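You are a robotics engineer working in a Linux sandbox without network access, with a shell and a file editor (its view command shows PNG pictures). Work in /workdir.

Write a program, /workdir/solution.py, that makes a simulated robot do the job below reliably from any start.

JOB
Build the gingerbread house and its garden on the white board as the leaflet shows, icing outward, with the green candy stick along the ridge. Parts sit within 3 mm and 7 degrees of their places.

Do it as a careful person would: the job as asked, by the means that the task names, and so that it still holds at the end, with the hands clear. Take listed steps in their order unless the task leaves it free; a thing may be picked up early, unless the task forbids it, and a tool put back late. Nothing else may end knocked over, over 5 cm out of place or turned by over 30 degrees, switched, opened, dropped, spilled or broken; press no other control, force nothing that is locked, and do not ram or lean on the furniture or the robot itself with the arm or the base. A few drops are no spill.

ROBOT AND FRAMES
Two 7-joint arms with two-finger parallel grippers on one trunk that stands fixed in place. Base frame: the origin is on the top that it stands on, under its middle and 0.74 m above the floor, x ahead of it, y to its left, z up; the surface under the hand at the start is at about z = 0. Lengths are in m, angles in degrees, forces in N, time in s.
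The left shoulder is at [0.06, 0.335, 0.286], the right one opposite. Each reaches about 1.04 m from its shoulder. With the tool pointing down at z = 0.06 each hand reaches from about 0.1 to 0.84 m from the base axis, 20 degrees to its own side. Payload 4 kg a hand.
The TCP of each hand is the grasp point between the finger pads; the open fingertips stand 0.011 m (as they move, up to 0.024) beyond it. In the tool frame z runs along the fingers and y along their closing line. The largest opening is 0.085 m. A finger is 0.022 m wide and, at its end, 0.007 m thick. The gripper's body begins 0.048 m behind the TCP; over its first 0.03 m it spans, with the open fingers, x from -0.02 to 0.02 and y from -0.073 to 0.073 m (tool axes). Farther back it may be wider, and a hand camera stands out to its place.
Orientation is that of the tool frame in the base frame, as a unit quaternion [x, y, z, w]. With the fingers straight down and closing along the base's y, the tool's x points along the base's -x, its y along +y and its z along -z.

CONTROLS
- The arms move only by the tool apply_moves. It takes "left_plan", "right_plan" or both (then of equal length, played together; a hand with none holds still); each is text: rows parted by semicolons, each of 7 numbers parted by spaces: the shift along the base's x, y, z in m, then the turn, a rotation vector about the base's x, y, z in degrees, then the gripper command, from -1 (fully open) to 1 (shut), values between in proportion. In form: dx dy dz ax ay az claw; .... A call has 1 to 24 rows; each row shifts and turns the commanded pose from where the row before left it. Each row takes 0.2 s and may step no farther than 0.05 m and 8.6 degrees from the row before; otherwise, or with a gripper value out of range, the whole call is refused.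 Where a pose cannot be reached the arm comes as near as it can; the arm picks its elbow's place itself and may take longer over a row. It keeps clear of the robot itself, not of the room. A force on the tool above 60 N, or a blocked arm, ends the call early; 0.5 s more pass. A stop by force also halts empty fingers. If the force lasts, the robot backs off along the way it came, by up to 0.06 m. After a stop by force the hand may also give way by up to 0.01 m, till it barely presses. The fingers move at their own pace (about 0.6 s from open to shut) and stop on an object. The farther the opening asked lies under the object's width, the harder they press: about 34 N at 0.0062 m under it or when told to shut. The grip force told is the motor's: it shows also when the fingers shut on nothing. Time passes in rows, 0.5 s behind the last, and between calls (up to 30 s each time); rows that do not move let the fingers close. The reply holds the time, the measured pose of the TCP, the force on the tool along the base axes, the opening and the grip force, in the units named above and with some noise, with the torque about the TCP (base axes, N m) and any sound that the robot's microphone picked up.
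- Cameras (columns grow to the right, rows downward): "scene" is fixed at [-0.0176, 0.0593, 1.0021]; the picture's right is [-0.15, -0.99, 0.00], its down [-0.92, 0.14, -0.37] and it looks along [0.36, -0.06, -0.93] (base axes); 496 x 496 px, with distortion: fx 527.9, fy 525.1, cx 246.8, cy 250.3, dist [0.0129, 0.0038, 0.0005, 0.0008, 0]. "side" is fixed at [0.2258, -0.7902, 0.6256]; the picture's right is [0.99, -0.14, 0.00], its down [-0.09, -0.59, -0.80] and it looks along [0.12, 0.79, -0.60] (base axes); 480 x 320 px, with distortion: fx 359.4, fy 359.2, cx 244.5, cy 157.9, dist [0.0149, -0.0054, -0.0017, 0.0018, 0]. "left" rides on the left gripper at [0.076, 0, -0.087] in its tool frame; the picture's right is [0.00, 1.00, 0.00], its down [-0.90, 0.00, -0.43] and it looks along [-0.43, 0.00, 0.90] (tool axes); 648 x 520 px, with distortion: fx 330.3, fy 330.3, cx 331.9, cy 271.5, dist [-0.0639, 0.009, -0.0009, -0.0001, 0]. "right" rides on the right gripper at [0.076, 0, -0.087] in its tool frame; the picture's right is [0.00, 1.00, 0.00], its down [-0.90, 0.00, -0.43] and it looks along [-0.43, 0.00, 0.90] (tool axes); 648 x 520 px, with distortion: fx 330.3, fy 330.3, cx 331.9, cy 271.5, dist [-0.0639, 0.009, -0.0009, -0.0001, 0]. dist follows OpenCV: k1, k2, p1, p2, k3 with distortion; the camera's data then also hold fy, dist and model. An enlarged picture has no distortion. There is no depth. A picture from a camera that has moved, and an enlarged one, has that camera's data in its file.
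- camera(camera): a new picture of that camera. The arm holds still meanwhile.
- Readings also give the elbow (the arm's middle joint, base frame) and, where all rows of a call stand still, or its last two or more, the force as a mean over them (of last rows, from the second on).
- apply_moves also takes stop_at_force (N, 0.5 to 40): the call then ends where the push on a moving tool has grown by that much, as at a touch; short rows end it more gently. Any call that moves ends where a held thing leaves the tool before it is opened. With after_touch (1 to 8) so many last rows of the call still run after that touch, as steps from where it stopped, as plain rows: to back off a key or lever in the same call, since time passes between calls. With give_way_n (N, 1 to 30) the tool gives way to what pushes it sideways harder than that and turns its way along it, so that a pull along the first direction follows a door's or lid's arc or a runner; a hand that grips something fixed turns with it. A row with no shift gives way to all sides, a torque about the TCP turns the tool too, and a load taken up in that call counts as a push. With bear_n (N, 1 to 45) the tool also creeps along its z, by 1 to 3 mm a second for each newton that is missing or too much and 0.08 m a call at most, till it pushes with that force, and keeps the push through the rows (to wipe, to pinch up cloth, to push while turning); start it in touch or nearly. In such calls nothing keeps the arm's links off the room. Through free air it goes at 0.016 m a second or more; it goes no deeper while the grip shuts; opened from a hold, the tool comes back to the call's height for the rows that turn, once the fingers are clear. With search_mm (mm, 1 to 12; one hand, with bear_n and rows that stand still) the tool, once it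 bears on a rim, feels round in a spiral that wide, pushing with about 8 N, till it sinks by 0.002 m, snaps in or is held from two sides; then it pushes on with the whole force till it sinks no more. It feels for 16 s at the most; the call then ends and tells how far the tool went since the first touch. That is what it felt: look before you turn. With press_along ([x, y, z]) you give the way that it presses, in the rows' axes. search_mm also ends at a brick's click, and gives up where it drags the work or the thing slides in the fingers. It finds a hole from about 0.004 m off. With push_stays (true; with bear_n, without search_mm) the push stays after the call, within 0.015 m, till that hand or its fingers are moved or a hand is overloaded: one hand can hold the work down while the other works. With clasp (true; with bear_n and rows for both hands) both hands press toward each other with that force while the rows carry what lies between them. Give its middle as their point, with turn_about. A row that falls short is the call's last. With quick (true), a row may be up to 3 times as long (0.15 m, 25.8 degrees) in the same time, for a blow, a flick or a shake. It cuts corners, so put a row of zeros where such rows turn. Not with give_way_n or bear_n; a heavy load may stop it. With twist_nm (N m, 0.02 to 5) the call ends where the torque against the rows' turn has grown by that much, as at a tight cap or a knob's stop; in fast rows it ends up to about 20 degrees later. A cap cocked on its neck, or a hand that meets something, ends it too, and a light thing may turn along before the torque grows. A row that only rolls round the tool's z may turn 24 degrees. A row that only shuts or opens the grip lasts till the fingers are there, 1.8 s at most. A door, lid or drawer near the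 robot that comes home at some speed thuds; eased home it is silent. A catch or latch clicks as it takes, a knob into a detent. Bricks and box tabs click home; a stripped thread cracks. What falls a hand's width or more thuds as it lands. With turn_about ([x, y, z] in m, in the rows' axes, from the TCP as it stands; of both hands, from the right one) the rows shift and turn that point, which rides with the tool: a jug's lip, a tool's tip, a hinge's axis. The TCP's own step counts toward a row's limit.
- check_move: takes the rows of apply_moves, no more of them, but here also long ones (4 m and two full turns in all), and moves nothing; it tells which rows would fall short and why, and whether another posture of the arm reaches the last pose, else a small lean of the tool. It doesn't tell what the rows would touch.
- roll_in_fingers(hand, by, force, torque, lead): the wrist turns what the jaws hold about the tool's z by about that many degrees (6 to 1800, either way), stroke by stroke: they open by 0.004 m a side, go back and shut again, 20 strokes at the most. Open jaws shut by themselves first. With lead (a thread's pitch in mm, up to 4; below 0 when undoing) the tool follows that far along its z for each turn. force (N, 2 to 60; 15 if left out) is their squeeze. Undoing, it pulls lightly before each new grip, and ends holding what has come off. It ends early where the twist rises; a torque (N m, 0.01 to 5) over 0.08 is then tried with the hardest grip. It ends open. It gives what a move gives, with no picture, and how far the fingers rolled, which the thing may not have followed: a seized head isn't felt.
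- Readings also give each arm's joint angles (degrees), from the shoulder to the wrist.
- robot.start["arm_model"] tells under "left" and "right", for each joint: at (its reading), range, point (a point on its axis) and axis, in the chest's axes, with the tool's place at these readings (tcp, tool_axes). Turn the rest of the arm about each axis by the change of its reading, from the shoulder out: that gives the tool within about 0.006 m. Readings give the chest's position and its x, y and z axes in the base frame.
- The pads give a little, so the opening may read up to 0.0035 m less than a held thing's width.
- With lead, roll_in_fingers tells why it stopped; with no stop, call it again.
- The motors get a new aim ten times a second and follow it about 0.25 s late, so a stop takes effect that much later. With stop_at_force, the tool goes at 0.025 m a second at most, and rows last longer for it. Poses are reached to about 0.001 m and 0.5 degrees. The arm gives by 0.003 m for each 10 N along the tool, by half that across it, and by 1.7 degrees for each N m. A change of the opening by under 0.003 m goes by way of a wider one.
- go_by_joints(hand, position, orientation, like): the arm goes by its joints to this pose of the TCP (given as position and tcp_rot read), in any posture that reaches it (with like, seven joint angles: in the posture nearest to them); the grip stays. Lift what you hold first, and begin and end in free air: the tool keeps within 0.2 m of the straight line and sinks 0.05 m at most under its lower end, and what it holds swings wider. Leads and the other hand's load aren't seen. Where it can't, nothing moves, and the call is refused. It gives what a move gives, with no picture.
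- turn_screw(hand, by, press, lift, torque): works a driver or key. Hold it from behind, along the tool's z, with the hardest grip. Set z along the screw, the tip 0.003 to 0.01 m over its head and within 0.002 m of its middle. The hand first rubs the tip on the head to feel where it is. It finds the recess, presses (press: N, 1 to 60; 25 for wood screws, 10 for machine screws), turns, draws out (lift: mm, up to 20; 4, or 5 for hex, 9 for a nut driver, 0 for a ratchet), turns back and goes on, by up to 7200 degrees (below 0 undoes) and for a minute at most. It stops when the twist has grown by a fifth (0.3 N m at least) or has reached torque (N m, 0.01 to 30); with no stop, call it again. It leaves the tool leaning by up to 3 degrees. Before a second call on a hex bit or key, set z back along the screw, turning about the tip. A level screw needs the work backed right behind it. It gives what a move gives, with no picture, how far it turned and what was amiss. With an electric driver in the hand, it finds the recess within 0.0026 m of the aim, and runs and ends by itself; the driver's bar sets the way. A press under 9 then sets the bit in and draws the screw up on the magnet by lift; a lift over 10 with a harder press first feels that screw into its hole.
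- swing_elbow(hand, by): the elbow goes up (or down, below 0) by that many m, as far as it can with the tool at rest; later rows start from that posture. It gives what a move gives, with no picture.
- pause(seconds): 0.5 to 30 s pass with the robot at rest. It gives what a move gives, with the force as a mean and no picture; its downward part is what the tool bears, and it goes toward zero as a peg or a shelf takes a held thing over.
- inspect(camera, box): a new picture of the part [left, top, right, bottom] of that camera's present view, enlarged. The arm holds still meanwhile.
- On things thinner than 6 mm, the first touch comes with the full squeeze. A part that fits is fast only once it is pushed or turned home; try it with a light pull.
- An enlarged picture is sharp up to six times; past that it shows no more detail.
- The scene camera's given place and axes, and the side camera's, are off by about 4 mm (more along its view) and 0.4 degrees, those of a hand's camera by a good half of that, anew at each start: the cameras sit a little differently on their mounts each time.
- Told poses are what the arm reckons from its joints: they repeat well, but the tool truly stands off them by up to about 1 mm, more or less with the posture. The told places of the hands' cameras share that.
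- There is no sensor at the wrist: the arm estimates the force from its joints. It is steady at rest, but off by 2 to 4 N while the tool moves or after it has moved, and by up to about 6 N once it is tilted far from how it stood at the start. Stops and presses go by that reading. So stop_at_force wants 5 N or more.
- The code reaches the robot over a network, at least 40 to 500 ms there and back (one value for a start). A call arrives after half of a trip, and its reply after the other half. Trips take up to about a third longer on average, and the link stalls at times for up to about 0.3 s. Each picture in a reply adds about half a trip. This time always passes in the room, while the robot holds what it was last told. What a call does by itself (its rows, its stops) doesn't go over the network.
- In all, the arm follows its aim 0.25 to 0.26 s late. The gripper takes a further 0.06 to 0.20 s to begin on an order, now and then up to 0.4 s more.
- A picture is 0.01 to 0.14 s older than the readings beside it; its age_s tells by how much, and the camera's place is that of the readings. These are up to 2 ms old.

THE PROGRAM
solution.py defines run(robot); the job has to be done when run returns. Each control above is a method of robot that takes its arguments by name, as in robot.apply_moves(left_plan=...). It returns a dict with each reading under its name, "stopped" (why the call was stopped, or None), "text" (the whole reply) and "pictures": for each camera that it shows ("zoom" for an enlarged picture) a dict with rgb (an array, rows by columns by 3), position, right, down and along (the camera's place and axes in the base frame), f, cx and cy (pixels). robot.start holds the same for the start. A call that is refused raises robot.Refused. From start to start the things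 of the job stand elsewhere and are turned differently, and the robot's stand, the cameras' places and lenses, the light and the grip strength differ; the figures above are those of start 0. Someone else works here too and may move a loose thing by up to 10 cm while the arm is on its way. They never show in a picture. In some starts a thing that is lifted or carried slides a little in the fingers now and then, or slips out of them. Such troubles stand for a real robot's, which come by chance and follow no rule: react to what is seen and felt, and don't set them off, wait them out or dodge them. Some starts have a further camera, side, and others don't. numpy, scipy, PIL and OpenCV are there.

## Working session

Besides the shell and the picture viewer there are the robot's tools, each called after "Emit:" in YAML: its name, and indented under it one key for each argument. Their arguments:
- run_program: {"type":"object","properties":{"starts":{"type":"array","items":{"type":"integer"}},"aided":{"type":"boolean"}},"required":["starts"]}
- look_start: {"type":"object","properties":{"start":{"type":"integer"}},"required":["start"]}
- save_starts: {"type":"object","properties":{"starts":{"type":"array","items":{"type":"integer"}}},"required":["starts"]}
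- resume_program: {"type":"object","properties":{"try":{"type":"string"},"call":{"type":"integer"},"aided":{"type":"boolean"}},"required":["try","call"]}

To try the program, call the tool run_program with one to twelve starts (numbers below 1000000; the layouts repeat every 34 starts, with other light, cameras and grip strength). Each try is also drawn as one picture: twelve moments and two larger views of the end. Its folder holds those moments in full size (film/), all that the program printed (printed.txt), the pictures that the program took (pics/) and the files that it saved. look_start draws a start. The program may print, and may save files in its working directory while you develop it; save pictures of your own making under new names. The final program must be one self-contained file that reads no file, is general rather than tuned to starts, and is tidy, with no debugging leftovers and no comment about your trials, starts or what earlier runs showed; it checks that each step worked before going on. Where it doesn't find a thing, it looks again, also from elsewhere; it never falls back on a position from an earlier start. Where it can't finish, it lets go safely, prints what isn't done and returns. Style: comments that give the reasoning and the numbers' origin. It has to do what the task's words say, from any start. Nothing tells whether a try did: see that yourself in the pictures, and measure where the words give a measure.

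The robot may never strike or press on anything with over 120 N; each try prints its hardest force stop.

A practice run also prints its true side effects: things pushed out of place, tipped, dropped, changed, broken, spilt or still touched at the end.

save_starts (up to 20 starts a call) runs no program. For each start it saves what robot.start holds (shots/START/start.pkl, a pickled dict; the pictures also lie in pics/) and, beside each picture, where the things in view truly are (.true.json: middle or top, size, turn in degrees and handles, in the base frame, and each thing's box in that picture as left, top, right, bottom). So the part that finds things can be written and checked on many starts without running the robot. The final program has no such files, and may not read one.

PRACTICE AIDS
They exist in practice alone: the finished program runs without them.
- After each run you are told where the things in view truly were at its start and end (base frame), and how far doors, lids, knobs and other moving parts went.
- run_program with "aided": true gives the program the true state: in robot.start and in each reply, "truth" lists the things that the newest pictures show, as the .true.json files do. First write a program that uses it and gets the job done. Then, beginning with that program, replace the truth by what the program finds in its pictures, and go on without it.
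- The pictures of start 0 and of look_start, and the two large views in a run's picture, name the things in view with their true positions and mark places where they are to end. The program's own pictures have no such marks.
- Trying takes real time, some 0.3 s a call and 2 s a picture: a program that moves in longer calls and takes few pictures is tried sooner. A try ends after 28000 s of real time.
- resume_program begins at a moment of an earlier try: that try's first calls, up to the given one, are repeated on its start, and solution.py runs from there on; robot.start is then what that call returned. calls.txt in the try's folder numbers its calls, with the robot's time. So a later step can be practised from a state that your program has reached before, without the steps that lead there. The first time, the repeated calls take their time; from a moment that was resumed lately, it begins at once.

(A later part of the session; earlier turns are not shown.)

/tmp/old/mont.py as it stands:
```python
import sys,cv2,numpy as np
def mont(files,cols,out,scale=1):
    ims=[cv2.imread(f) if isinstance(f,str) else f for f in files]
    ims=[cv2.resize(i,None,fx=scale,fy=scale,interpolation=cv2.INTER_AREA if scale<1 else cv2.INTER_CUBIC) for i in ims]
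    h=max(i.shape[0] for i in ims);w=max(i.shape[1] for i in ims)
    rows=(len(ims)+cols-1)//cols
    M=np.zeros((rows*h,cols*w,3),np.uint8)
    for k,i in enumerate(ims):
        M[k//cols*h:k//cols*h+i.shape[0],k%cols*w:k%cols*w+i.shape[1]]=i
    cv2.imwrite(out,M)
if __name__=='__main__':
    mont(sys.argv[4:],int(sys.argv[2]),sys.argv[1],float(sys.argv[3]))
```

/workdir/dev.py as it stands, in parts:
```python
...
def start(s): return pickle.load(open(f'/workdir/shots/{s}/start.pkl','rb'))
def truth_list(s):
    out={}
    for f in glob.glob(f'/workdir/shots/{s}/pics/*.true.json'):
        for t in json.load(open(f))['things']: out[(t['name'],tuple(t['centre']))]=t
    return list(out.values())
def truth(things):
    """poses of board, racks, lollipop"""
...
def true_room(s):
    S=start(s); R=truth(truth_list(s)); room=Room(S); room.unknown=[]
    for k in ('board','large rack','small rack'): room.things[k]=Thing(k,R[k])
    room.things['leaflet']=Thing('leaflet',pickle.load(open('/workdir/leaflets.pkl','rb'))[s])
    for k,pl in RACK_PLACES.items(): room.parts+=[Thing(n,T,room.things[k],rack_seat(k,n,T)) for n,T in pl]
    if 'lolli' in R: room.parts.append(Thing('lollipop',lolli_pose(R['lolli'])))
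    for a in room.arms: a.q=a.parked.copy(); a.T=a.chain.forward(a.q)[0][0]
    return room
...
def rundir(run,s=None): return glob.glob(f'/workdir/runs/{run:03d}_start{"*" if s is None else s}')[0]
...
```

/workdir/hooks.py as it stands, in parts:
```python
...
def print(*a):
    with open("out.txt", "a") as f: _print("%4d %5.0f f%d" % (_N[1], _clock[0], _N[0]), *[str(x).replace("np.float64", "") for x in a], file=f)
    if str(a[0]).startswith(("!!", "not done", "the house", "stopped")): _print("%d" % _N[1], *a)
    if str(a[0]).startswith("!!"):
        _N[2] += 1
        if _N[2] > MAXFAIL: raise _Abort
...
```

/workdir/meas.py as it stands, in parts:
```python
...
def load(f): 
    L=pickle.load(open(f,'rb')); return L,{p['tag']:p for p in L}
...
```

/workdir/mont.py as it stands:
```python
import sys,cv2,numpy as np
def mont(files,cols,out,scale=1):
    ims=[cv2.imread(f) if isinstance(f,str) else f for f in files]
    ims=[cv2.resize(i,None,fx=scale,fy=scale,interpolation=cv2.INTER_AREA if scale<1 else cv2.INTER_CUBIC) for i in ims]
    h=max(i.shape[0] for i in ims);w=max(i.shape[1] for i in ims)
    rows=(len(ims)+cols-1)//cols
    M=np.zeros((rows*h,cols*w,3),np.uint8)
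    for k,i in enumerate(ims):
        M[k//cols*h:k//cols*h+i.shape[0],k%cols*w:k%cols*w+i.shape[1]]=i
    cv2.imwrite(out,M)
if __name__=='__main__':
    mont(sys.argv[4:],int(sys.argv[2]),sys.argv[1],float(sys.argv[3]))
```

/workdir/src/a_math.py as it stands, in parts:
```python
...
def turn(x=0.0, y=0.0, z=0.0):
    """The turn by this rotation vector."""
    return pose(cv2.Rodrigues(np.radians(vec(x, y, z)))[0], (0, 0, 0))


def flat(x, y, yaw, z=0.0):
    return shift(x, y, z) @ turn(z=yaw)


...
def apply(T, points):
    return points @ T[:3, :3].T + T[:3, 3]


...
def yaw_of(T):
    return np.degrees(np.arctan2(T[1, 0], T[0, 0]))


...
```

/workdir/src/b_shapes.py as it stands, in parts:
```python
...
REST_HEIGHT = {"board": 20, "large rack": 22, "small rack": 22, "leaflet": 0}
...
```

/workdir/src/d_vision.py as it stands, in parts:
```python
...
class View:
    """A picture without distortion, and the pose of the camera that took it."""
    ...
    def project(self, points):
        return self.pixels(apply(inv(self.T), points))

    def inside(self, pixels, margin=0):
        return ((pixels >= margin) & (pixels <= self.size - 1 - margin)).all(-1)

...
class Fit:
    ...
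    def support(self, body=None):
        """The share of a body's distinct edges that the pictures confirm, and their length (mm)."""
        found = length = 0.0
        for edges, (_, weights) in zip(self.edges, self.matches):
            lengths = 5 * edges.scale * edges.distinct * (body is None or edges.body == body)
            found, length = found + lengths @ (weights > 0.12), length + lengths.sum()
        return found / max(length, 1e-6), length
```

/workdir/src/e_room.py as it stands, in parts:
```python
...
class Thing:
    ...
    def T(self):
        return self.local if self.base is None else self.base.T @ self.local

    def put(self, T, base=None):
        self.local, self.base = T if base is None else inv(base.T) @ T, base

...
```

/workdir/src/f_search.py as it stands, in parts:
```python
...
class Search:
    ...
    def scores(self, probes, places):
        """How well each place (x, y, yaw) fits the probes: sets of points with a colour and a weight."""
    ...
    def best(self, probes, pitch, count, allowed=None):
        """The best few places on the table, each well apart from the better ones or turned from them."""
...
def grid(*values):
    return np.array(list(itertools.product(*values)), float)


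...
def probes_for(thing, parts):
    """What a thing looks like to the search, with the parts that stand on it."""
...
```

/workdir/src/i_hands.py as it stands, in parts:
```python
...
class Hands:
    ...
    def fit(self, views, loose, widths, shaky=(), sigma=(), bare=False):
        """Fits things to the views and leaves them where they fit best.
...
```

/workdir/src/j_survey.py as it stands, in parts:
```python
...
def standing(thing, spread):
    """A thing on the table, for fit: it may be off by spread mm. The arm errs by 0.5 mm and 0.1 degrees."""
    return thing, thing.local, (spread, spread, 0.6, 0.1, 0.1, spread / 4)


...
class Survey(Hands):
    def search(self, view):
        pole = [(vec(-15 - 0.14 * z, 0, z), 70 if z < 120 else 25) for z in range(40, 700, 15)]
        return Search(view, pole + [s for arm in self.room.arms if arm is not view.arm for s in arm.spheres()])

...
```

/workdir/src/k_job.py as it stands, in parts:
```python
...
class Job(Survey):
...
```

```bash
cd /workdir && python - <<'E'
import cv2,numpy as np
d='runs/040_start398/pics/'
ims=[cv2.imread(d+f) for f in ('009_scene.png','015_left.png','019_left.png','025_right.png','031_right.png','035_right.png')]
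ims=[cv2.resize(i,(int(i.shape[1]*370/i.shape[0]),370)) for i in ims]
rows=[np.hstack(ims[:3]),np.hstack(ims[3:])]
w=max(r.shape[1] for r in rows)
cv2.imwrite('m.png',np.vstack([cv2.copyMakeBorder(r,0,0,0,w-r.shape[1],0) for r in rows]))
import pickle
print(pickle.load(open('leaflets.pkl','rb'))[24].round(2))
E
head -30 runs/040_start398/calls.txt | cut -c1-100; sed -n 170,182p src/b_shapes.py; cat src/d_vision.py
```

```text
[[-3.0000e-02  1.0000e+00  0.0000e+00  5.2965e+02]
 [-1.0000e+00 -3.0000e-02  0.0000e+00 -2.9714e+02]
 [ 0.0000e+00  0.0000e+00  1.0000e+00  0.0000e+00]
 [ 0.0000e+00  0.0000e+00  0.0000e+00  1.0000e+00]]
1 1.8 s apply_moves
2 1.9 s check_move
3 8.1 s apply_moves
4 13.2 s apply_moves
5 13.3 s check_move
6 16.7 s apply_moves
7 16.8 s camera
8 23.3 s check_move
9 29.5 s apply_moves
10 31.7 s apply_moves
11 31.8 s camera
12 34.6 s check_move
13 37.0 s apply_moves
14 37.2 s camera
15 38.5 s check_move
16 44.0 s apply_moves
17 44.1 s check_move
18 48.3 s apply_moves
19 48.5 s camera
20 50.0 s check_move
21 55.4 s apply_moves
22 56.3 s apply_moves
23 56.4 s camera
24 57.8 s check_move
25 61.0 s apply_moves
26 61.1 s camera
27 62.7 s check_move
28 68.1 s apply_moves
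29 69.9 s apply_moves
30 70.1 s check_move
    return shape.box((-half_x, -half_y, -height), (half_x, half_y, 0)).finish()


SHAPES = kit()
SHAPES["board"] = slab("board", 130, 100, 5, 2, "board")
SHAPES["large rack"] = slab("large rack", 80, 135, 4, 1, "wood")
SHAPES["small rack"] = slab("small rack", 75, 135, 4, 1, "wood")
# The leaflet is A3 and leans back by 30 degrees on a stand; its origin is the middle of its lower edge.
SHAPES["leaflet"] = (Shape().block((-210, 0, 0), (210, 4, 297), "paper", turn(x=-30))
                     .box((-210, 0, 0), (210, 6, 297), turn(x=-30)).box((-210, 140, 0), (210, 200, 240))
                     .box((-210, 70, 0), (210, 140, 120)).finish())

# Where the kit's parts stand in the racks: in a row 46 mm apart, on their shoulders or 11 mm deep.
# ---------------------------------------------------------------- pictures, and fitting shapes to them

class View:
    """A picture without distortion, and the pose of the camera that took it."""

    def __init__(self, picture, source):
        """source is a fixed camera's name, or an arm; then tool and width tell how its gripper stood."""
        self.source, self.arm = source, None if isinstance(source, str) else source
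        self.tool = self.width = None
        self.f, self.centre = picture["f"], vec(picture["cx"], picture["cy"])
        rgb = np.ascontiguousarray(picture["rgb"])
        if picture.get("dist") is not None:
            ideal = np.array([(self.f, 0, picture["cx"]), (0, self.f, picture["cy"]), (0, 0, 1)])
            real = ideal.copy()
            real[1, 1] = picture.get("fy", self.f)
            rgb = cv2.undistort(rgb, real, np.array(picture["dist"], float), None, ideal)
        self.rgb = rgb.astype(np.float32)
        self.size = vec(*rgb.shape[1::-1])
        axes = np.array([picture["right"], picture["down"], picture["along"]]).T
        self.T = pose(Rotation.from_matrix(axes).as_matrix(), 1000 * np.array(picture["position"]))

    def pixels(self, seen):
        """Pixels of points that are given in the camera's frame."""
        return self.centre + self.f * seen[..., :2] / np.maximum(seen[..., 2:], 1e-3)

    def project(self, points):
        return self.pixels(apply(inv(self.T), points))

    def inside(self, pixels, margin=0):
        return ((pixels >= margin) & (pixels <= self.size - 1 - margin)).all(-1)

    def rays(self, pixels):
        pixels = np.asarray(pixels, float)
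        return np.concatenate([(pixels - self.centre) / self.f, np.ones_like(pixels[..., :1])], -1) @ self.T[:3, :3].T

    def on_level(self, pixels, z):
        rays = self.rays(pixels)
        return self.T[:3, 3] + rays * (z - self.T[2, 3]) / np.minimum(rays[..., 2:], -1e-3)

    def on_table(self, pixels):
        return (np.abs(self.on_level(pixels, 0) - (300, 0, 0)) < (430, 700, 1)).all(-1)

    def colours(self, pixels):
        maps = np.asarray(pixels, np.float32)
        return cv2.remap(self.rgb, maps[..., 0], maps[..., 1], cv2.INTER_LINEAR, borderMode=cv2.BORDER_REPLICATE)


def clipped(loop, near=15.0):
    """The part of a loop that lies before the camera."""
    if loop[:, 2].min() >= near:
        return loop
    kept = []
    for a, b in zip(loop, np.roll(loop, -1, 0)):
        if a[2] >= near:
            kept.append(a)
        if (a[2] >= near) != (b[2] >= near):
            kept.append(a + (b - a) * (near - a[2]) / (b[2] - a[2]))
    return np.array(kept).reshape(-1, 3)


def render(view, bodies):
    """For each pixel: one over the depth, the number of the body (-1: the table) and its material.

    bodies are pairs of a shape and its pose in the camera's frame.
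    """
    width, height = view.size.astype(int)
    nearness = np.zeros((height, width), np.float32)
    which, material = np.full((height, width), -1, np.int16), np.zeros((height, width), np.int8)
    us = ((np.arange(width) - view.centre[0]) / view.f).astype(np.float32)
    vs = ((np.arange(height) - view.centre[1]) / view.f).astype(np.float32)
    for number, (shape, T) in enumerate(bodies):
        normals = shape.normals @ T[:3, :3].T
        offsets = shape.offsets + normals @ T[:3, 3]
        for i in np.flatnonzero(offsets < -1e-3):
            loops = [np.clip(view.pixels(c), -2e4, 2e4) for c in (clipped(apply(T, p)) for p in shape.faces[i][0])
                     if len(c)]
            if not loops:
                continue
            x0, y0 = np.maximum(np.floor(loops[0].min(0)), 0).astype(int)
            x1, y1 = np.minimum(np.ceil(loops[0].max(0)) + 1, view.size).astype(int)
            if x1 <= x0 or y1 <= y0:
                continue
            mask = np.zeros((y1 - y0, x1 - x0), np.uint8)
            cv2.fillPoly(mask, [np.round((p - (x0, y0)) * 16).astype(np.int32) for p in loops], 1, shift=4)
            a, b, c = normals[i] / offsets[i]
            depths = np.maximum(apply(T, shape.faces[i][0][0])[:, 2], 15)
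            near = np.clip(a * us[x0:x1] + b * vs[y0:y1, None] + c, 1 / depths.max(), 1 / depths.min())
            area = np.s_[y0:y1, x0:x1]
            front = (mask > 0) & (near > nearness[area])
            nearness[area][front], which[area][front], material[area][front] = near[front], number, shape.materials[i]
    return nearness, which, material


# Differences of log colour don't depend on exposure or colour cast. Brightness counts least, since
# shadows change it as much as materials do.
FEATURES = vec((1, -1, 0), (0, 0.6, -0.6), (0.12, 0.17, 0.06))
SIGNATURES = np.log(np.array([(3 * colours)[:3] for colours in COLOURS.values()]) + 8.0) @ FEATURES.T


class Edges:
    """Points on the visible edges of some bodies, and the colour steps found near each in a picture."""

    def __init__(self, view, bodies, tracked, reach):
        self.view = view
        nearness, which, material = render(view, bodies)
        parts = [(np.full(len(p[0]), k), *p) for k in tracked for p in [self.outline(view, *bodies[k])]]
        body, points, ways, marks = (np.concatenate(column) for column in zip(*parts))
        poses = np.array([T for _, T in bodies])[body]
        seen = np.einsum("nij,nj->ni", poses[:, :3, :3], points) + poses[:, :3, 3]
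        pixels = view.pixels(seen)
        along = unit(view.pixels(seen + 0.1 * np.einsum("nij,nj->ni", poses[:, :3, :3], ways)) - pixels)
        normals = np.c_[-along[:, 1], along[:, 0]]
        keep = view.inside(pixels, 5) & (seen[:, 2] > 20)
        body, points, marks, seen, pixels, normals = (a[keep] for a in (body, points, marks, seen, pixels, normals))

        # What the drawing shows on the two sides tells whether an edge is visible, and how it should look.
        sides = [tuple(np.round(pixels + s * normals).astype(int).T[::-1]) for s in (-2.5, 2.5)]
        slack = 3 + 8 * seen[:, 2] / view.f
        hidden = [(nearness[s] > 1 / np.maximum(seen[:, 2] - np.where(which[s] == body, 3 * slack, slack), 1))
                  for s in sides]
        own = [which[s] == body for s in sides]
        beyond = ~view.on_table(pixels)  # past the table's edges, any colour may show
        before, after = (np.where(beyond & (which[s] < 0), MATERIALS.index("room"), material[s]) for s in sides)
        keep = ~hidden[0] & ~hidden[1] & np.where(marks, own[0] & own[1], own[0] | own[1])
        self.body, self.points, self.normals = body[keep], points[keep], normals[keep]
        self.pixels, self.scale = pixels[keep], seen[keep, 2] / view.f
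        # An opening is darker than what surrounds it, in the same hue.
        contrast = (SIGNATURES[after][:, None] - SIGNATURES[before][:, :, None]).reshape(-1, 9, 3)
        self.contrast = np.where(marks[:, None, None], (0, 0, 0.25), contrast)[keep]
        self.distinct = (np.linalg.norm(self.contrast, axis=2).max(1) > 0.05) & (marks | (before != after))[keep]
        self.search(reach)

    @staticmethod
    def outline(view, shape, T):
        """Points every 5 pixels on creases, silhouettes and marks, with the edges' directions."""
        eye = inv(T)[:3, 3]
        facing = (shape.normals @ eye > shape.offsets)[shape.edge_faces]
        edges = shape.edges[(facing[:, 0] != facing[:, 1]) | (facing[:, 0] & shape.sharp)]
        count = len(edges)
        edges = np.concatenate([edges] + [np.stack([m, np.roll(m, -1, 0)], 1) for m in shape.marks])
        ends = np.clip(view.pixels(apply(T, edges)), -2000, 2600)
        lengths = np.linalg.norm(ends[:, 1] - ends[:, 0], axis=1)
        counts = np.where(lengths > 1.5, np.ceil(lengths / 5), 0).astype(int)
        edge = np.repeat(np.arange(len(edges)), counts)
        part = (np.arange(len(edge)) - np.repeat(np.cumsum(counts) - counts, counts) + 0.5) / counts[edge]
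        ways = edges[edge, 1] - edges[edge, 0]
        return edges[edge, 0] + part[:, None] * ways, unit(ways), edge >= count

    def search(self, reach):
        """The peaks of the expected colour step along each normal: their offsets (pixels) and merits."""
        self.offsets = self.merits = np.zeros((len(self.pixels), 1))
        if not len(self.pixels):
            return
        span = int(np.clip(reach / np.median(self.scale), 3, 70)) + 4
        steps = np.arange(-span, span + 1.0)
        line = self.pixels[:, None] + steps[:, None] * self.normals[:, None]
        along = np.c_[self.normals[:, 1], -self.normals[:, 0]][:, None]
        profile = sum(self.view.colours(line + s * along) for s in (-1.2, 0, 1.2)) / 3
        slope = gaussian_filter1d(profile, 1.0, 1, order=1) / (gaussian_filter1d(profile, 3.0, 1) + 8) @ FEATURES.T
        answer = np.where(self.distinct[:, None], (slope @ unit(self.contrast).transpose(0, 2, 1)).max(2),
                          np.abs(slope[..., 2]))
        a, b, c = answer[:, :-2], answer[:, 1:-1], answer[:, 2:]
        peak = (b > a) & (b >= c) & (b > 0.006)
        self.offsets = steps[1:-1] + np.where(peak, 0.5 * (c - a) / np.maximum(2 * b - a - c, 1e-9), 0)
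        self.merits = np.where(peak, b ** 2 / (b ** 2 + 0.02 ** 2) * np.sqrt(np.abs(b) / b.max(1, keepdims=True)
                                                                             .clip(1e-6)), 0)

    def shifts(self, bodies):
        """How far (pixels) each point lies along its normal when the bodies have these poses."""
        poses = np.array([T for _, T in bodies])[self.body]
        seen = np.einsum("nij,nj->ni", poses[:, :3, :3], self.points) + poses[:, :3, 3]
        return ((self.view.pixels(seen) - self.pixels) * self.normals).sum(1)

    def match(self, shifts, width):
        """The likeliest peak for each point: its distance (mm) and its weight (0 to 1)."""
        misses = (self.offsets - shifts[:, None]) * self.scale[:, None]
        weights = self.merits * np.exp(-0.5 * (misses / np.hypot(width, 0.8 * self.scale)[:, None]) ** 2)
        best = np.arange(len(shifts)), weights.argmax(1)
        return misses[best], weights[best]

    def votes(self, shifts, width):
        """Much the same weights, summed up for many sets of shifts (mm) at once."""
        places = np.arange(-60, 61) * width / 2
        misses = self.offsets * self.scale[:, None]
        table = np.zeros((len(misses), len(places)))
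        point, peak = np.nonzero(self.merits)
        np.maximum.at(table, point, self.merits[point, peak, None]
                      * np.exp(-0.5 * ((misses[point, peak, None] - places) / width) ** 2))
        table *= (self.scale * np.where(self.distinct, 1, 0.3))[:, None]
        return table[np.arange(len(table)), np.clip(np.round(2 * shifts / width).astype(int) + 60, 0, 120)].sum(1)


class Fit:
    """Finds the numbers x for which drawn edges lie on the edges in the pictures.

    scene(x, k) gives the bodies in the frame of view k's camera; the first `tracked` of them are fitted,
    the others only hide things or lie behind them. sigma is how far each number is expected to be from 0.
    Each of the widths (mm) is one round, from coarse to fine. A round wider than 5 mm begins with a random
    search, so that it isn't caught by a wrong edge on the way.
    """

    def __init__(self, views, scene, tracked, sigma, widths):
        sigma = np.array(sigma, float)
        self.x = np.zeros(len(sigma))
        for width in widths:
            self.edges = [Edges(v, scene(self.x, k), range(tracked), 2.5 * width) for k, v in enumerate(views)]

            def shifts(x):
                return [e.shifts(scene(x, k)) for k, e in enumerate(self.edges)]

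            def in_mm(values):
                return np.concatenate([v * e.scale for v, e in zip(values, self.edges)])

            here = in_mm(shifts(self.x))
            J = np.array([(in_mm(shifts(self.x + 0.05 * d)) - here) / 0.05 for d in np.eye(len(sigma))]).T
            if width > 5:
                self.x, width = self.x + self.scatter(J, sigma), 2
            # Neighbouring points err together: 10 mm of edge count as one measurement of 0.25 mm.
            trust = np.concatenate([np.where(e.distinct, 1, 0.5) * 5 * e.scale / 10 / (0.25 ** 2 + (0.3 * e.scale) ** 2)
                                    for e in self.edges])
            for narrow in np.linspace(1, 0.5, 6):
                matches = [e.match(s, width * narrow) for e, s in zip(self.edges, shifts(self.x))]
                misses, weights = (np.concatenate(column) for column in zip(*matches))
                W = J.T * (weights * trust)
                self.information = W @ J + np.diag(sigma ** -2.0)
                self.x = self.x + np.linalg.solve(self.information, W @ misses - self.x / sigma ** 2)
        self.matches = [e.match(s, 0.5) for e, s in zip(self.edges, shifts(self.x))]

    def scatter(self, J, sigma):
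        """The step with the most votes; each round of tries is drawn round the best ones of the round before."""
        random, best = np.random.default_rng(0), np.zeros((1, len(sigma)))
        ends = np.cumsum([len(e.scale) for e in self.edges])[:-1]
        for spread, width in ((1.2, 2.0), (0.4, 1.5), (0.15, 1.0), (0.07, 1.0)):
            noise = random.normal(size=(1500, len(sigma))) * random.random((1500, 1)) ** 0.3
            tries = np.vstack([best, best[random.integers(len(best), size=1500)] + spread * sigma * noise])
            votes = sum(e.votes(s, width) for e, s in zip(self.edges, np.split(tries @ J.T, ends, 1)))
            best = tries[np.argsort(-votes * np.exp(-0.01 * ((tries / sigma) ** 2).sum(1)))[:25]]
        return best[0]

    def support(self, body=None):
        """The share of a body's distinct edges that the pictures confirm, and their length (mm)."""
        found = length = 0.0
        for edges, (_, weights) in zip(self.edges, self.matches):
            lengths = 5 * edges.scale * edges.distinct * (body is None or edges.body == body)
            found, length = found + lengths @ (weights > 0.12), length + lengths.sum()
        return found / max(length, 1e-6), length
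```

View /workdir/m.png

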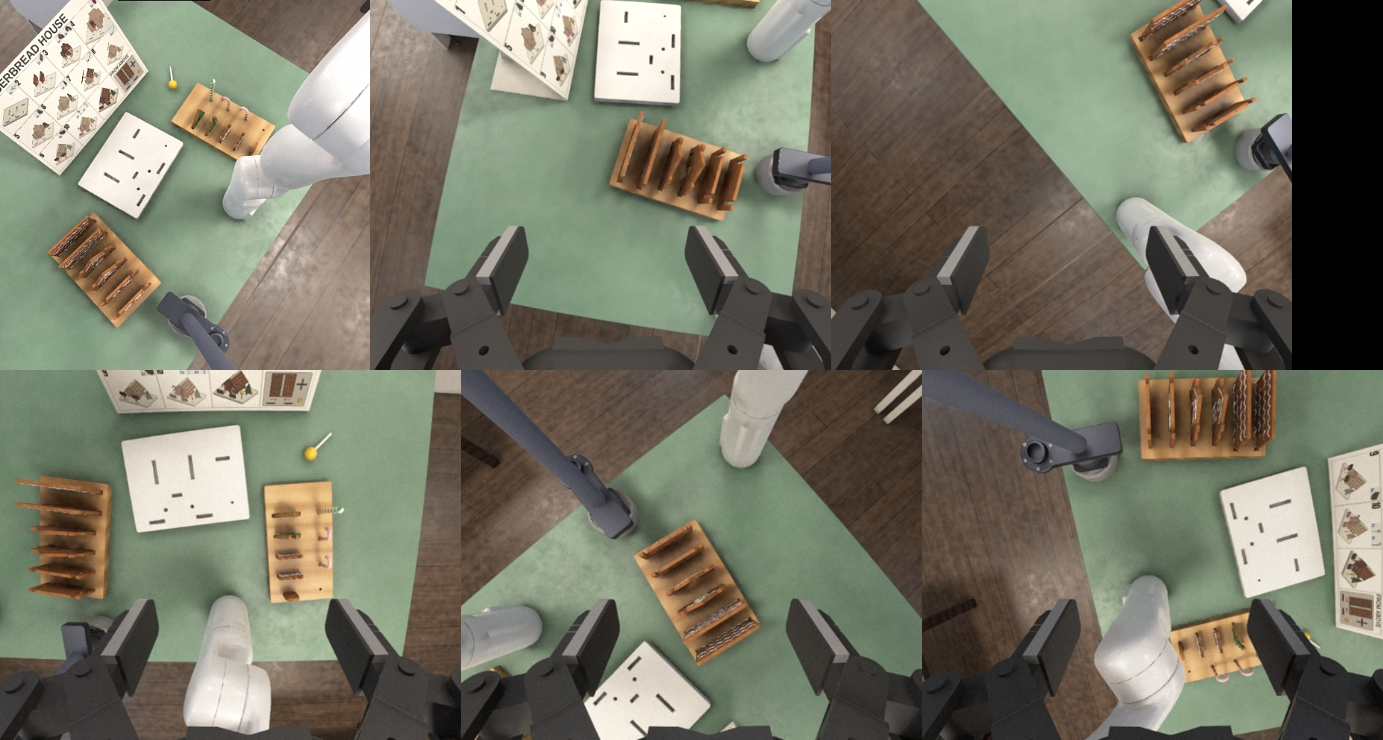

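```bash
cd /workdir && export OMP_NUM_THREADS=1 && cat runs/040_start398/pics/009_scene.json | head -c 900; echo; cat > t101.py <<'E'
from dev import *
import os,re
from PIL import Image
LEAF=pickle.load(open('leaflets.pkl','rb'))
def scene_view(d):
    f=sorted(glob.glob(d+'/pics/*_scene.png'))[1]
    j=json.load(open(f[:-4]+'.json')); j['rgb']=np.array(Image.open(f).convert('RGB'))
    return View(j,'scene')
def cases():
    seen=set()
    for d in sorted(glob.glob('runs/0[34][0-9]_start*'))[::-1]:
        s=int(d.split('start')[1])
        if s in seen or len(glob.glob(d+'/pics/*_scene.png'))<2 or int(d[5:8])<33: continue
        seen.add(s); yield s,scene_view(d),True
    for s in list(range(36))+list(range(200,252)):
        if os.path.exists(f'shots/{s}/start.pkl'): yield s,View(start(s)['pictures']['scene'],'scene'),False
if __name__=='__main__':
  rows=[]
  for s,v,parked in cases():
    R=truth(truth_list(s%34))
    logs=np.log(cv2.GaussianBlur(v.rgb,(0,0),.7)+8)
    cloth=(logs@(-.5,1,-.5)>.08)&(logs[...,0]-logs[...,1]<.1)
    tab=np.median(logs[cloth],0); logs-=tab
    f=np.dstack([logs[...,0]-logs[...,1],logs[...,1]-logs[...,2],logs.mean(2)])
    def at(P):
        p=np.round(v.project(P)).astype(int); p=p[v.inside(p)]; return f[p[:,1],p[:,0]],v.rgb[p[:,1],p[:,0]]
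    b,rb=at(apply(R['board'],grid(range(-120,121,5),range(-90,91,5),[0])))
    l,rl=at(apply(LEAF[s%34]@turn(x=-30),grid(range(-200,201,5),[0],range(5,290,5))))
    k=l[:,2]>np.median(l[:,2])
    w,_=at(apply(R['large rack'],grid(range(-75,76,5),range(-130,131,5),[0])))
    k2=w[:,2]>np.percentile(w[:,2],70)
    if parked: rows.append((s,np.median(b,0),np.median(rb,0),np.median(l[k],0),np.median(w[k2],0),np.exp(tab)-8))
  for r in sorted(rows,key=lambda r:-r[1][1]): print(r[0],'board',r[1],r[2].round(),'leaf',r[3],'wood',r[4],'tab',r[5].round())
E
python t101.py
```

```text
{"position": [0.0646, -0.0868, 1.0131], "right": [-0.802, -0.5973, 0.0], "down": [-0.5797, 0.7785, -0.2406], "along": [0.1437, -0.1929, -0.9706], "f": 484.6, "cx": 246.8, "cy": 250.3, "fy": 482.0, "dist": [0.0129, 0.0038, 0.0005, 0.0008, 0], "model": "radial", "age_s": 0.065}
123 board [ 0.19 -0.12  0.49] [235. 222. 214.] leaf [ 0.2  -0.1   0.51] wood [ 0.41  0.19 -0.01] tab [129. 149. 126.]
107 board [ 0.19 -0.13  0.52] [226. 217. 204.] leaf [ 0.2  -0.11  0.56] wood [ 0.41  0.18 -0.02] tab [120. 141. 116.]
392 board [ 0.18 -0.13  0.55] [216. 213. 207.] leaf [ 0.19 -0.11  0.53] wood [ 0.4   0.18 -0.03] tab [111. 133. 113.]
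355 board [ 0.19 -0.13  0.56] [215. 205. 196.] leaf [ 0.2  -0.1   0.56] wood [ 0.43  0.2  -0.01] tab [108. 127. 106.]
113 board [ 0.18 -0.13  0.49] [231. 216. 201.] leaf [ 0.18 -0.11  0.54] wood [ 0.41  0.19 -0.05] tab [127. 144. 117.]
352 board [ 0.17 -0.13  0.56] [247. 236. 226.] leaf [ 0.18 -0.11  0.53] wood [ 0.42  0.2  -0.08] tab [127. 145. 122.]
362 board [ 0.18 -0.13  0.5 ] [221. 208. 194.] leaf [ 0.18 -0.11  0.52] wood [ 0.4   0.18 -0.03] tab [120. 137. 111.]
356 board [ 0.13 -0.13  0.52] [255. 225. 204.] leaf [ 0.17 -0.1   0.44] wood [ 0.4   0.19 -0.16] tab [142. 143. 113.]
398 board [ 0.18 -0.13  0.5 ] [250. 242. 232.] leaf [ 0.18 -0.11  0.5 ] wood [ 0.42  0.18 -0.1 ] tab [136. 160. 133.]
128 board [ 0.18 -0.13  0.53] [209. 202. 193.] leaf [ 0.18 -0.11  0.54] wood [ 0.41  0.21 -0.05] tab [110. 129. 107.]
310 board [ 0.16 -0.13  0.52] [254. 250. 239.] leaf [ 0.16 -0.11  0.5 ] wood [ 0.4   0.19 -0.05] tab [139. 161. 134.]
403 board [ 0.14 -0.13  0.55] [255. 253. 238.] leaf [ 0.14 -0.12  0.55] wood [ 0.41  0.21 -0.06] tab [137. 157. 129.]
333 board [ 0.17 -0.13  0.55] [254. 233. 214.] leaf [ 0.17 -0.11  0.54] wood [ 0.42  0.21 -0.02] tab [133. 146. 116.]
405 board [ 0.18 -0.13  0.58] [224. 214. 205.] leaf [ 0.19 -0.11  0.6 ] wood [0.41 0.19 0.  ] tab [112. 130. 108.]
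135 board [ 0.17 -0.13  0.54] [231. 223. 212.] leaf [ 0.18 -0.1   0.52] wood [ 0.42  0.21 -0.09] tab [122. 141. 117.]
397 board [ 0.17 -0.13  0.55] [225. 220. 210.] leaf [ 0.17 -0.11  0.53] wood [ 0.41  0.2  -0.04] tab [118. 138. 114.]
386 board [ 0.18 -0.13  0.55] [239. 225. 211.] leaf [ 0.19 -0.11  0.53] wood [ 0.41  0.21 -0.08] tab [125. 141. 115.]
358 board [ 0.18 -0.13  0.54] [215. 202. 186.] leaf [ 0.19 -0.11  0.54] wood [ 0.42  0.2  -0.02] tab [112. 128. 102.]
396 board [ 0.18 -0.13  0.48] [225. 214. 201.] leaf [ 0.18 -0.11  0.5 ] wood [0.4  0.17 0.02] tab [125. 143. 117.]
130 board [ 0.19 -0.13  0.49] [239. 223. 208.] leaf [ 0.18 -0.12  0.54] wood [0.41 0.19 0.  ] tab [132. 150. 121.]
341 board [ 0.2  -0.13  0.62] [228. 221. 207.] leaf [ 0.21 -0.11  0.58] wood [ 0.43  0.21 -0.01] tab [108. 129. 105.]
116 board [ 0.18 -0.13  0.55] [238. 224. 213.] leaf [ 0.19 -0.11  0.55] wood [ 0.42  0.19 -0.02] tab [124. 141. 116.]
122 board [ 0.15 -0.13  0.55] [254. 244. 231.] leaf [ 0.14 -0.11  0.55] wood [ 0.41  0.19 -0.08] tab [134. 152. 124.]
350 board [ 0.17 -0.13  0.59] [253. 239. 225.] leaf [ 0.18 -0.11  0.54] wood [ 0.41  0.2  -0.06] tab [128. 144. 117.]
319 board [ 0.18 -0.13  0.53] [254. 233. 218.] leaf [ 0.15 -0.11  0.54] wood [ 0.41  0.18 -0.03] tab [135. 149. 120.]
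306 board [ 0.18 -0.13  0.56] [211. 203. 194.] leaf [ 0.19 -0.11  0.57] wood [ 0.42  0.19 -0.  ] tab [108. 126. 104.]
313 board [ 0.16 -0.13  0.49] [250. 236. 223.] leaf [ 0.17 -0.11  0.48] wood [ 0.4  0.2 -0.1] tab [139. 156. 128.]
377 board [ 0.18 -0.13  0.6 ] [239. 224. 211.] leaf [ 0.19 -0.11  0.56] wood [ 0.42  0.19 -0.05] tab [118. 134. 109.]
325 board [ 0.18 -0.13  0.55] [231. 219. 205.] leaf [ 0.19 -0.11  0.5 ] wood [ 0.42  0.2  -0.03] tab [120. 138. 111.]
399 board [ 0.16 -0.13  0.6 ] [244. 227. 209.] leaf [ 0.18 -0.11  0.53] wood [ 0.41  0.21 -0.06] tab [121. 134. 107.]
102 board [ 0.18 -0.13  0.55] [230. 214. 202.] leaf [ 0.19 -0.11  0.53] wood [ 0.41  0.18 -0.05] tab [120. 135. 110.]
380 board [ 0.16 -0.14  0.57] [244. 224. 208.] leaf [ 0.18 -0.11  0.52] wood [ 0.4   0.2  -0.07] tab [125. 136. 109.]
110 board [ 0.19 -0.14  0.55] [229. 214. 197.] leaf [ 0.19 -0.11  0.57] wood [ 0.42  0.19 -0.03] tab [119. 135. 107.]
111 board [ 0.17 -0.14  0.58] [250. 240. 227.] leaf [ 0.18 -0.11  0.55] wood [ 0.42  0.19 -0.09] tab [127. 146. 119.]
343 board [ 0.15 -0.14  0.59] [254. 241. 224.] leaf [ 0.17 -0.11  0.55] wood [ 0.42  0.21 -0.08] tab [130. 144. 116.]
104 board [ 0.08 -0.14  0.55] [255. 232. 203.] leaf [ 0.14 -0.11  0.5 ] wood [ 0.41  0.19 -0.06] tab [143. 140. 105.]
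389 board [ 0.17 -0.14  0.55] [251. 235. 213.] leaf [ 0.18 -0.11  0.53] wood [ 0.41  0.19 -0.02] tab [132. 148. 116.]
390 board [ 0.16 -0.14  0.55] [235. 226. 218.] leaf [ 0.18 -0.1   0.43] wood [ 0.41  0.2  -0.13] tab [123. 141. 118.]
346 board [ 0.18 -0.14  0.61] [228. 212. 193.] leaf [ 0.19 -0.11  0.56] wood [0.39 0.15 0.11] tab [111. 124.  98.]
119 board [ 0.17 -0.14  0.55] [250. 232. 212.] leaf [ 0.18 -0.12  0.53] wood [ 0.41  0.17 -0.05] tab [130. 145. 114.]
132 board [ 0.18 -0.14  0.57] [233. 226. 213.] leaf [ 0.19 -0.12  0.56] wood [ 0.43  0.21 -0.05] tab [118. 139. 113.]
330 board [ 0.17 -0.16  0.67] [243. 229. 218.] leaf [ 0.2  -0.11  0.57] wood [ 0.44  0.21 -0.08] tab [113. 128. 102.]
315 board [ 0.07 -0.22  0.5 ] [255. 255. 251.] leaf [ 0.07 -0.17  0.48] wood [ 0.4   0.18 -0.05] tab [156. 168. 131.]
```

```bash
cd /workdir && export OMP_NUM_THREADS=1 && cat > t102.py <<'E'
from t101 import *
ims=[]
for r,s in ((40,398),(37,122),(37,132),(39,355),(40,392),(40,396)):
    v=scene_view(rundir(r,s)); H=Job.__new__(Job); H.room=true_room(s%34)
    S=H.search(v)
    m=(S.maps['white']*100+128).astype(np.uint8)
    im=np.dstack([m,m,m]); im[S.maps['table']>0]=(0,160,0)
    ims.append(cv2.resize(np.vstack([v.rgb[:,:,::-1].astype(np.uint8),im]),None,fx=.47,fy=.47,interpolation=cv2.INTER_AREA))
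cv2.imwrite('m.png',np.hstack(ims))
E
python t102.py
```

```text
(no output)
```

View /workdir/m.png

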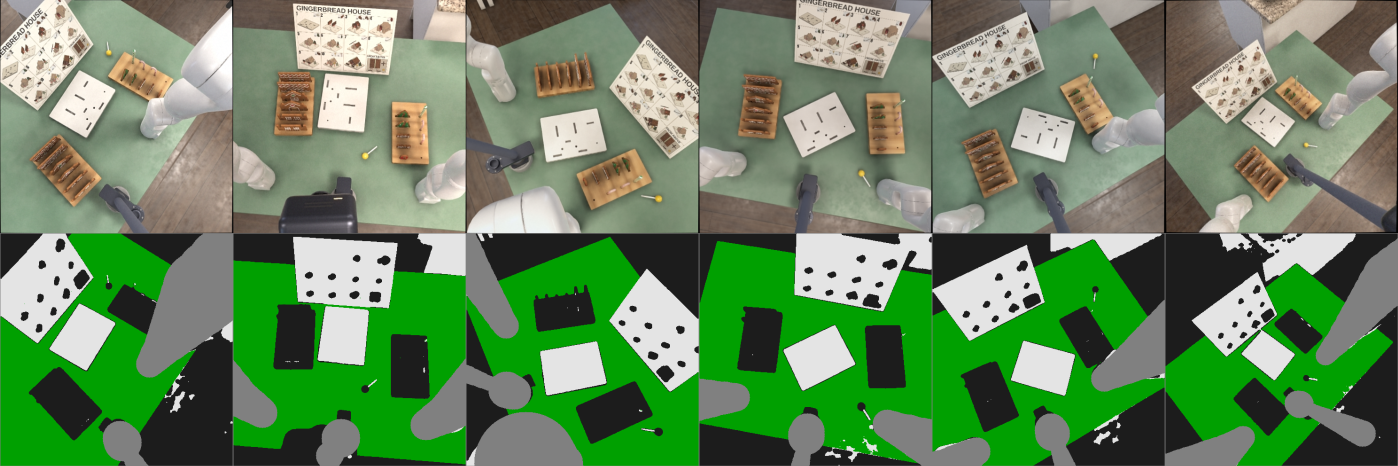

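```bash
cd /workdir && export OMP_NUM_THREADS=1 && cat > t103.py <<'E'
from t101 import *
import builtins
for r,s in ((40,398),(37,122),(37,132),(39,355),(40,392),(40,396)):
    v=scene_view(rundir(r,s)); H=Job.__new__(Job); H.room=room=true_room(s%34)
    S=H.search(v)
    print('==',s)
    for kind in ('board','leaflet'):
        th=room.things[kind]; T0=th.T.copy()
        pr=probes_for(th,[])
        print(kind,'true',T0[:2,3].round(),round(yaw_of(T0)),S.scores(pr,np.array([[*T0[:2,3],yaw_of(T0)]])).round(2))
        for sc,pl in S.best(pr,30 if kind=='leaflet' else 20,5):
            th.put(flat(*pl,REST_HEIGHT[kind])); f=H.fit([v],[standing(th,20)],(5,5,3,2,1))
            print('   ',round(sc,2),pl.round(),np.round(f.support(),2),th.T[:2,3].round(),round(yaw_of(th.T)))
        th.put(T0)
E
python t103.py
```

```text
== 398
board true [ 376. -239.] -84 [0.56]
    0.57 [ 620. -238.   91.] [  0.92 299.6 ] [ 626. -229.] 91
    0.57 [ 620. -238.  271.] [  0.81 353.54] [ 626. -229.] -89
    0.59 [ 781. -399.   92.] [  0.93 178.16] [ 781. -399.] 91
    0.59 [ 781. -399.  272.] [  0.93 178.16] [ 781. -399.] -89
    0.57 [ 780. -266.   89.] [0. 0.] [ 780. -266.] 89
leaflet true [ 530. -297.] -92 [0.45]
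    0.54 [ 583. -332.  271.] [   0.27 1343.53] [ 569. -328.] -90
    0.52 [ 707. -265.   56.] [  0.3  348.19] [ 724. -257.] 59
    0.47 [ 750. -346.   79.] [  0.21 942.78] [ 754. -337.] 79
    0.44 [ 781. -290.  106.] [  0.38 400.86] [ 791. -297.] 108
    0.55 [ 664. -303.  131.] [   0.32 1300.64] [ 665. -300.] 131
== 122
board true [418.  33.] 179 [0.8]
    1.0 [415.  28.  -2.] [   0.6  1512.07] [418.  28.] -2
    1.0 [415.  28. 178.] [   1.   1495.88] [417.  28.] 178
    0.69 [ 898. -430.    1.] [  0.26 901.31] [ 903. -428.] 0
    0.69 [ 898. -430.  181.] [  0.28 937.64] [ 903. -432.] 180
    0.65 [824. 157.  90.] [0. 0.] [824. 157.] 90
leaflet true [579.  44.] -90 [0.92]
    0.56 [818.  18.  77.] [   0.33 1178.83] [817.  18.] 77
    0.71 [635.  46. 271.] [  0.38 971.63] [620.  41.] -90
    0.59 [667.  52. 109.] [  0.22 562.08] [672.  55.] 109
    0.44 [550. 118. 230.] [   0.25 1485.68] [551. 124.] -130
    0.45 [674.  92.  11.] [   0.53 1237.61] [676.  93.] 11
== 132
board true [246.  -1.] -16 [0.92]
    1.0 [241.  -2. 164.] [   0.61 1537.66] [242.  -1.] 164
    1.0 [241.  -2. 344.] [   1.   1509.37] [242.  -1.] -16
    0.54 [702. 121.  29.] [0. 0.] [702. 121.] 29
    0.54 [702. 121. 209.] [0. 0.] [702. 121.] -151
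    0.5 [740. -78.  60.] [0. 0.] [740. -78.] 60
leaflet true [551. -62.] -82 [0.29]
    0.56 [702.  20. 141.] [  0.2  424.17] [720.   0.] 132
    0.55 [694. -63.  92.] [  0.13 590.88] [681. -62.] 94
    0.54 [ 543. -150.  278.] [   0.69 1168.05] [ 542. -163.] -82
    0.52 [673. -44. 140.] [  0.42 336.6 ] [676. -46.] 143
    0.53 [582. -64. 281.] [   0.28 1385.25] [565. -55.] -83
== 355
board true [289.   4.] -54 [1.]
    1.0 [288.   4. 126.] [   0.61 1554.05] [289.   4.] 126
    1.0 [288.   4. 306.] [   1.   1529.41] [289.   4.] -54
    0.67 [757.  98.  10.] [  1.   246.45] [737.  94.] 9
    0.67 [757.  98. 190.] [  1.   246.45] [737.  94.] -171
    0.64 [800.  68.  92.] [  1.   180.77] [793.  72.] 99
leaflet true [569. -46.] -91 [0.79]
    0.61 [757. -87.  63.] [  0.25 569.37] [756. -97.] 62
    0.54 [811.  -3. 108.] [  0.38 599.5 ] [812.  -2.] 108
    0.58 [696. -22. 127.] [   0.28 1190.57] [701. -24.] 130
    0.6 [617. -57. 269.] [   0.37 1118.22] [598. -54.] -91
    0.43 [723.  76. 145.] [   0.27 1041.71] [719.  82.] 144
== 392
board true [ 226. -107.] 46 [0.48]
    1.0 [ 237. -102.   45.] [   1.   1556.64] [ 238. -103.] 45
    1.0 [ 237. -102.  225.] [   0.59 1552.04] [ 238. -103.] -135
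    0.67 [769.  52.  92.] [  0.85 474.82] [770.  47.] 91
    0.67 [769.  52. 272.] [  0.96 328.14] [769.  47.] -90
    0.54 [683.  41.  99.] [  1.   185.32] [669.  42.] 99
leaflet true [517. -69.] -89 [0.11]
    0.55 [664. -39. 110.] [  0.2  577.52] [657. -36.] 109
    0.55 [679. -76.  47.] [   0.28 1059.75] [680. -81.] 46
    0.42 [578. -73. 274.] [   0.3  1814.13] [573. -70.] -90
    0.54 [744. -95.  70.] [  0.32 564.9 ] [755. -93.] 70
    0.53 [ 715. -646.   62.] [  0.22 654.34] [ 730. -654.] 59
== 396
board true [305. -74.] -172 [0.96]
    1.0 [301. -78.   8.] [   0.58 1625.08] [304. -78.] 8
    1.0 [301. -78. 188.] [   1.   1622.42] [303. -78.] -172
    0.63 [ 615. -831.   92.] [   0.26 1556.84] [ 613. -833.] 90
    0.63 [ 615. -831.  272.] [   0.26 1551.73] [ 613. -833.] -90
    0.61 [ 644. -793.    4.] [   0.21 1589.73] [ 643. -803.] 0
leaflet true [ 475. -104.] -91 [0.86]
    0.62 [ 674. -878.   44.] [   0.17 1676.79] [ 653. -833.] 48
    0.49 [691. -78.  63.] [  0.22 816.29] [698. -80.] 62
    0.44 [ 709. -800.   64.] [  0.14 963.48] [ 776. -772.] 81
    0.51 [607. -70. 127.] [   0.37 1479.11] [609. -72.] 130
    0.4 [ 712. -680.   94.] [  0.   270.03] [ 712. -680.] 94
```

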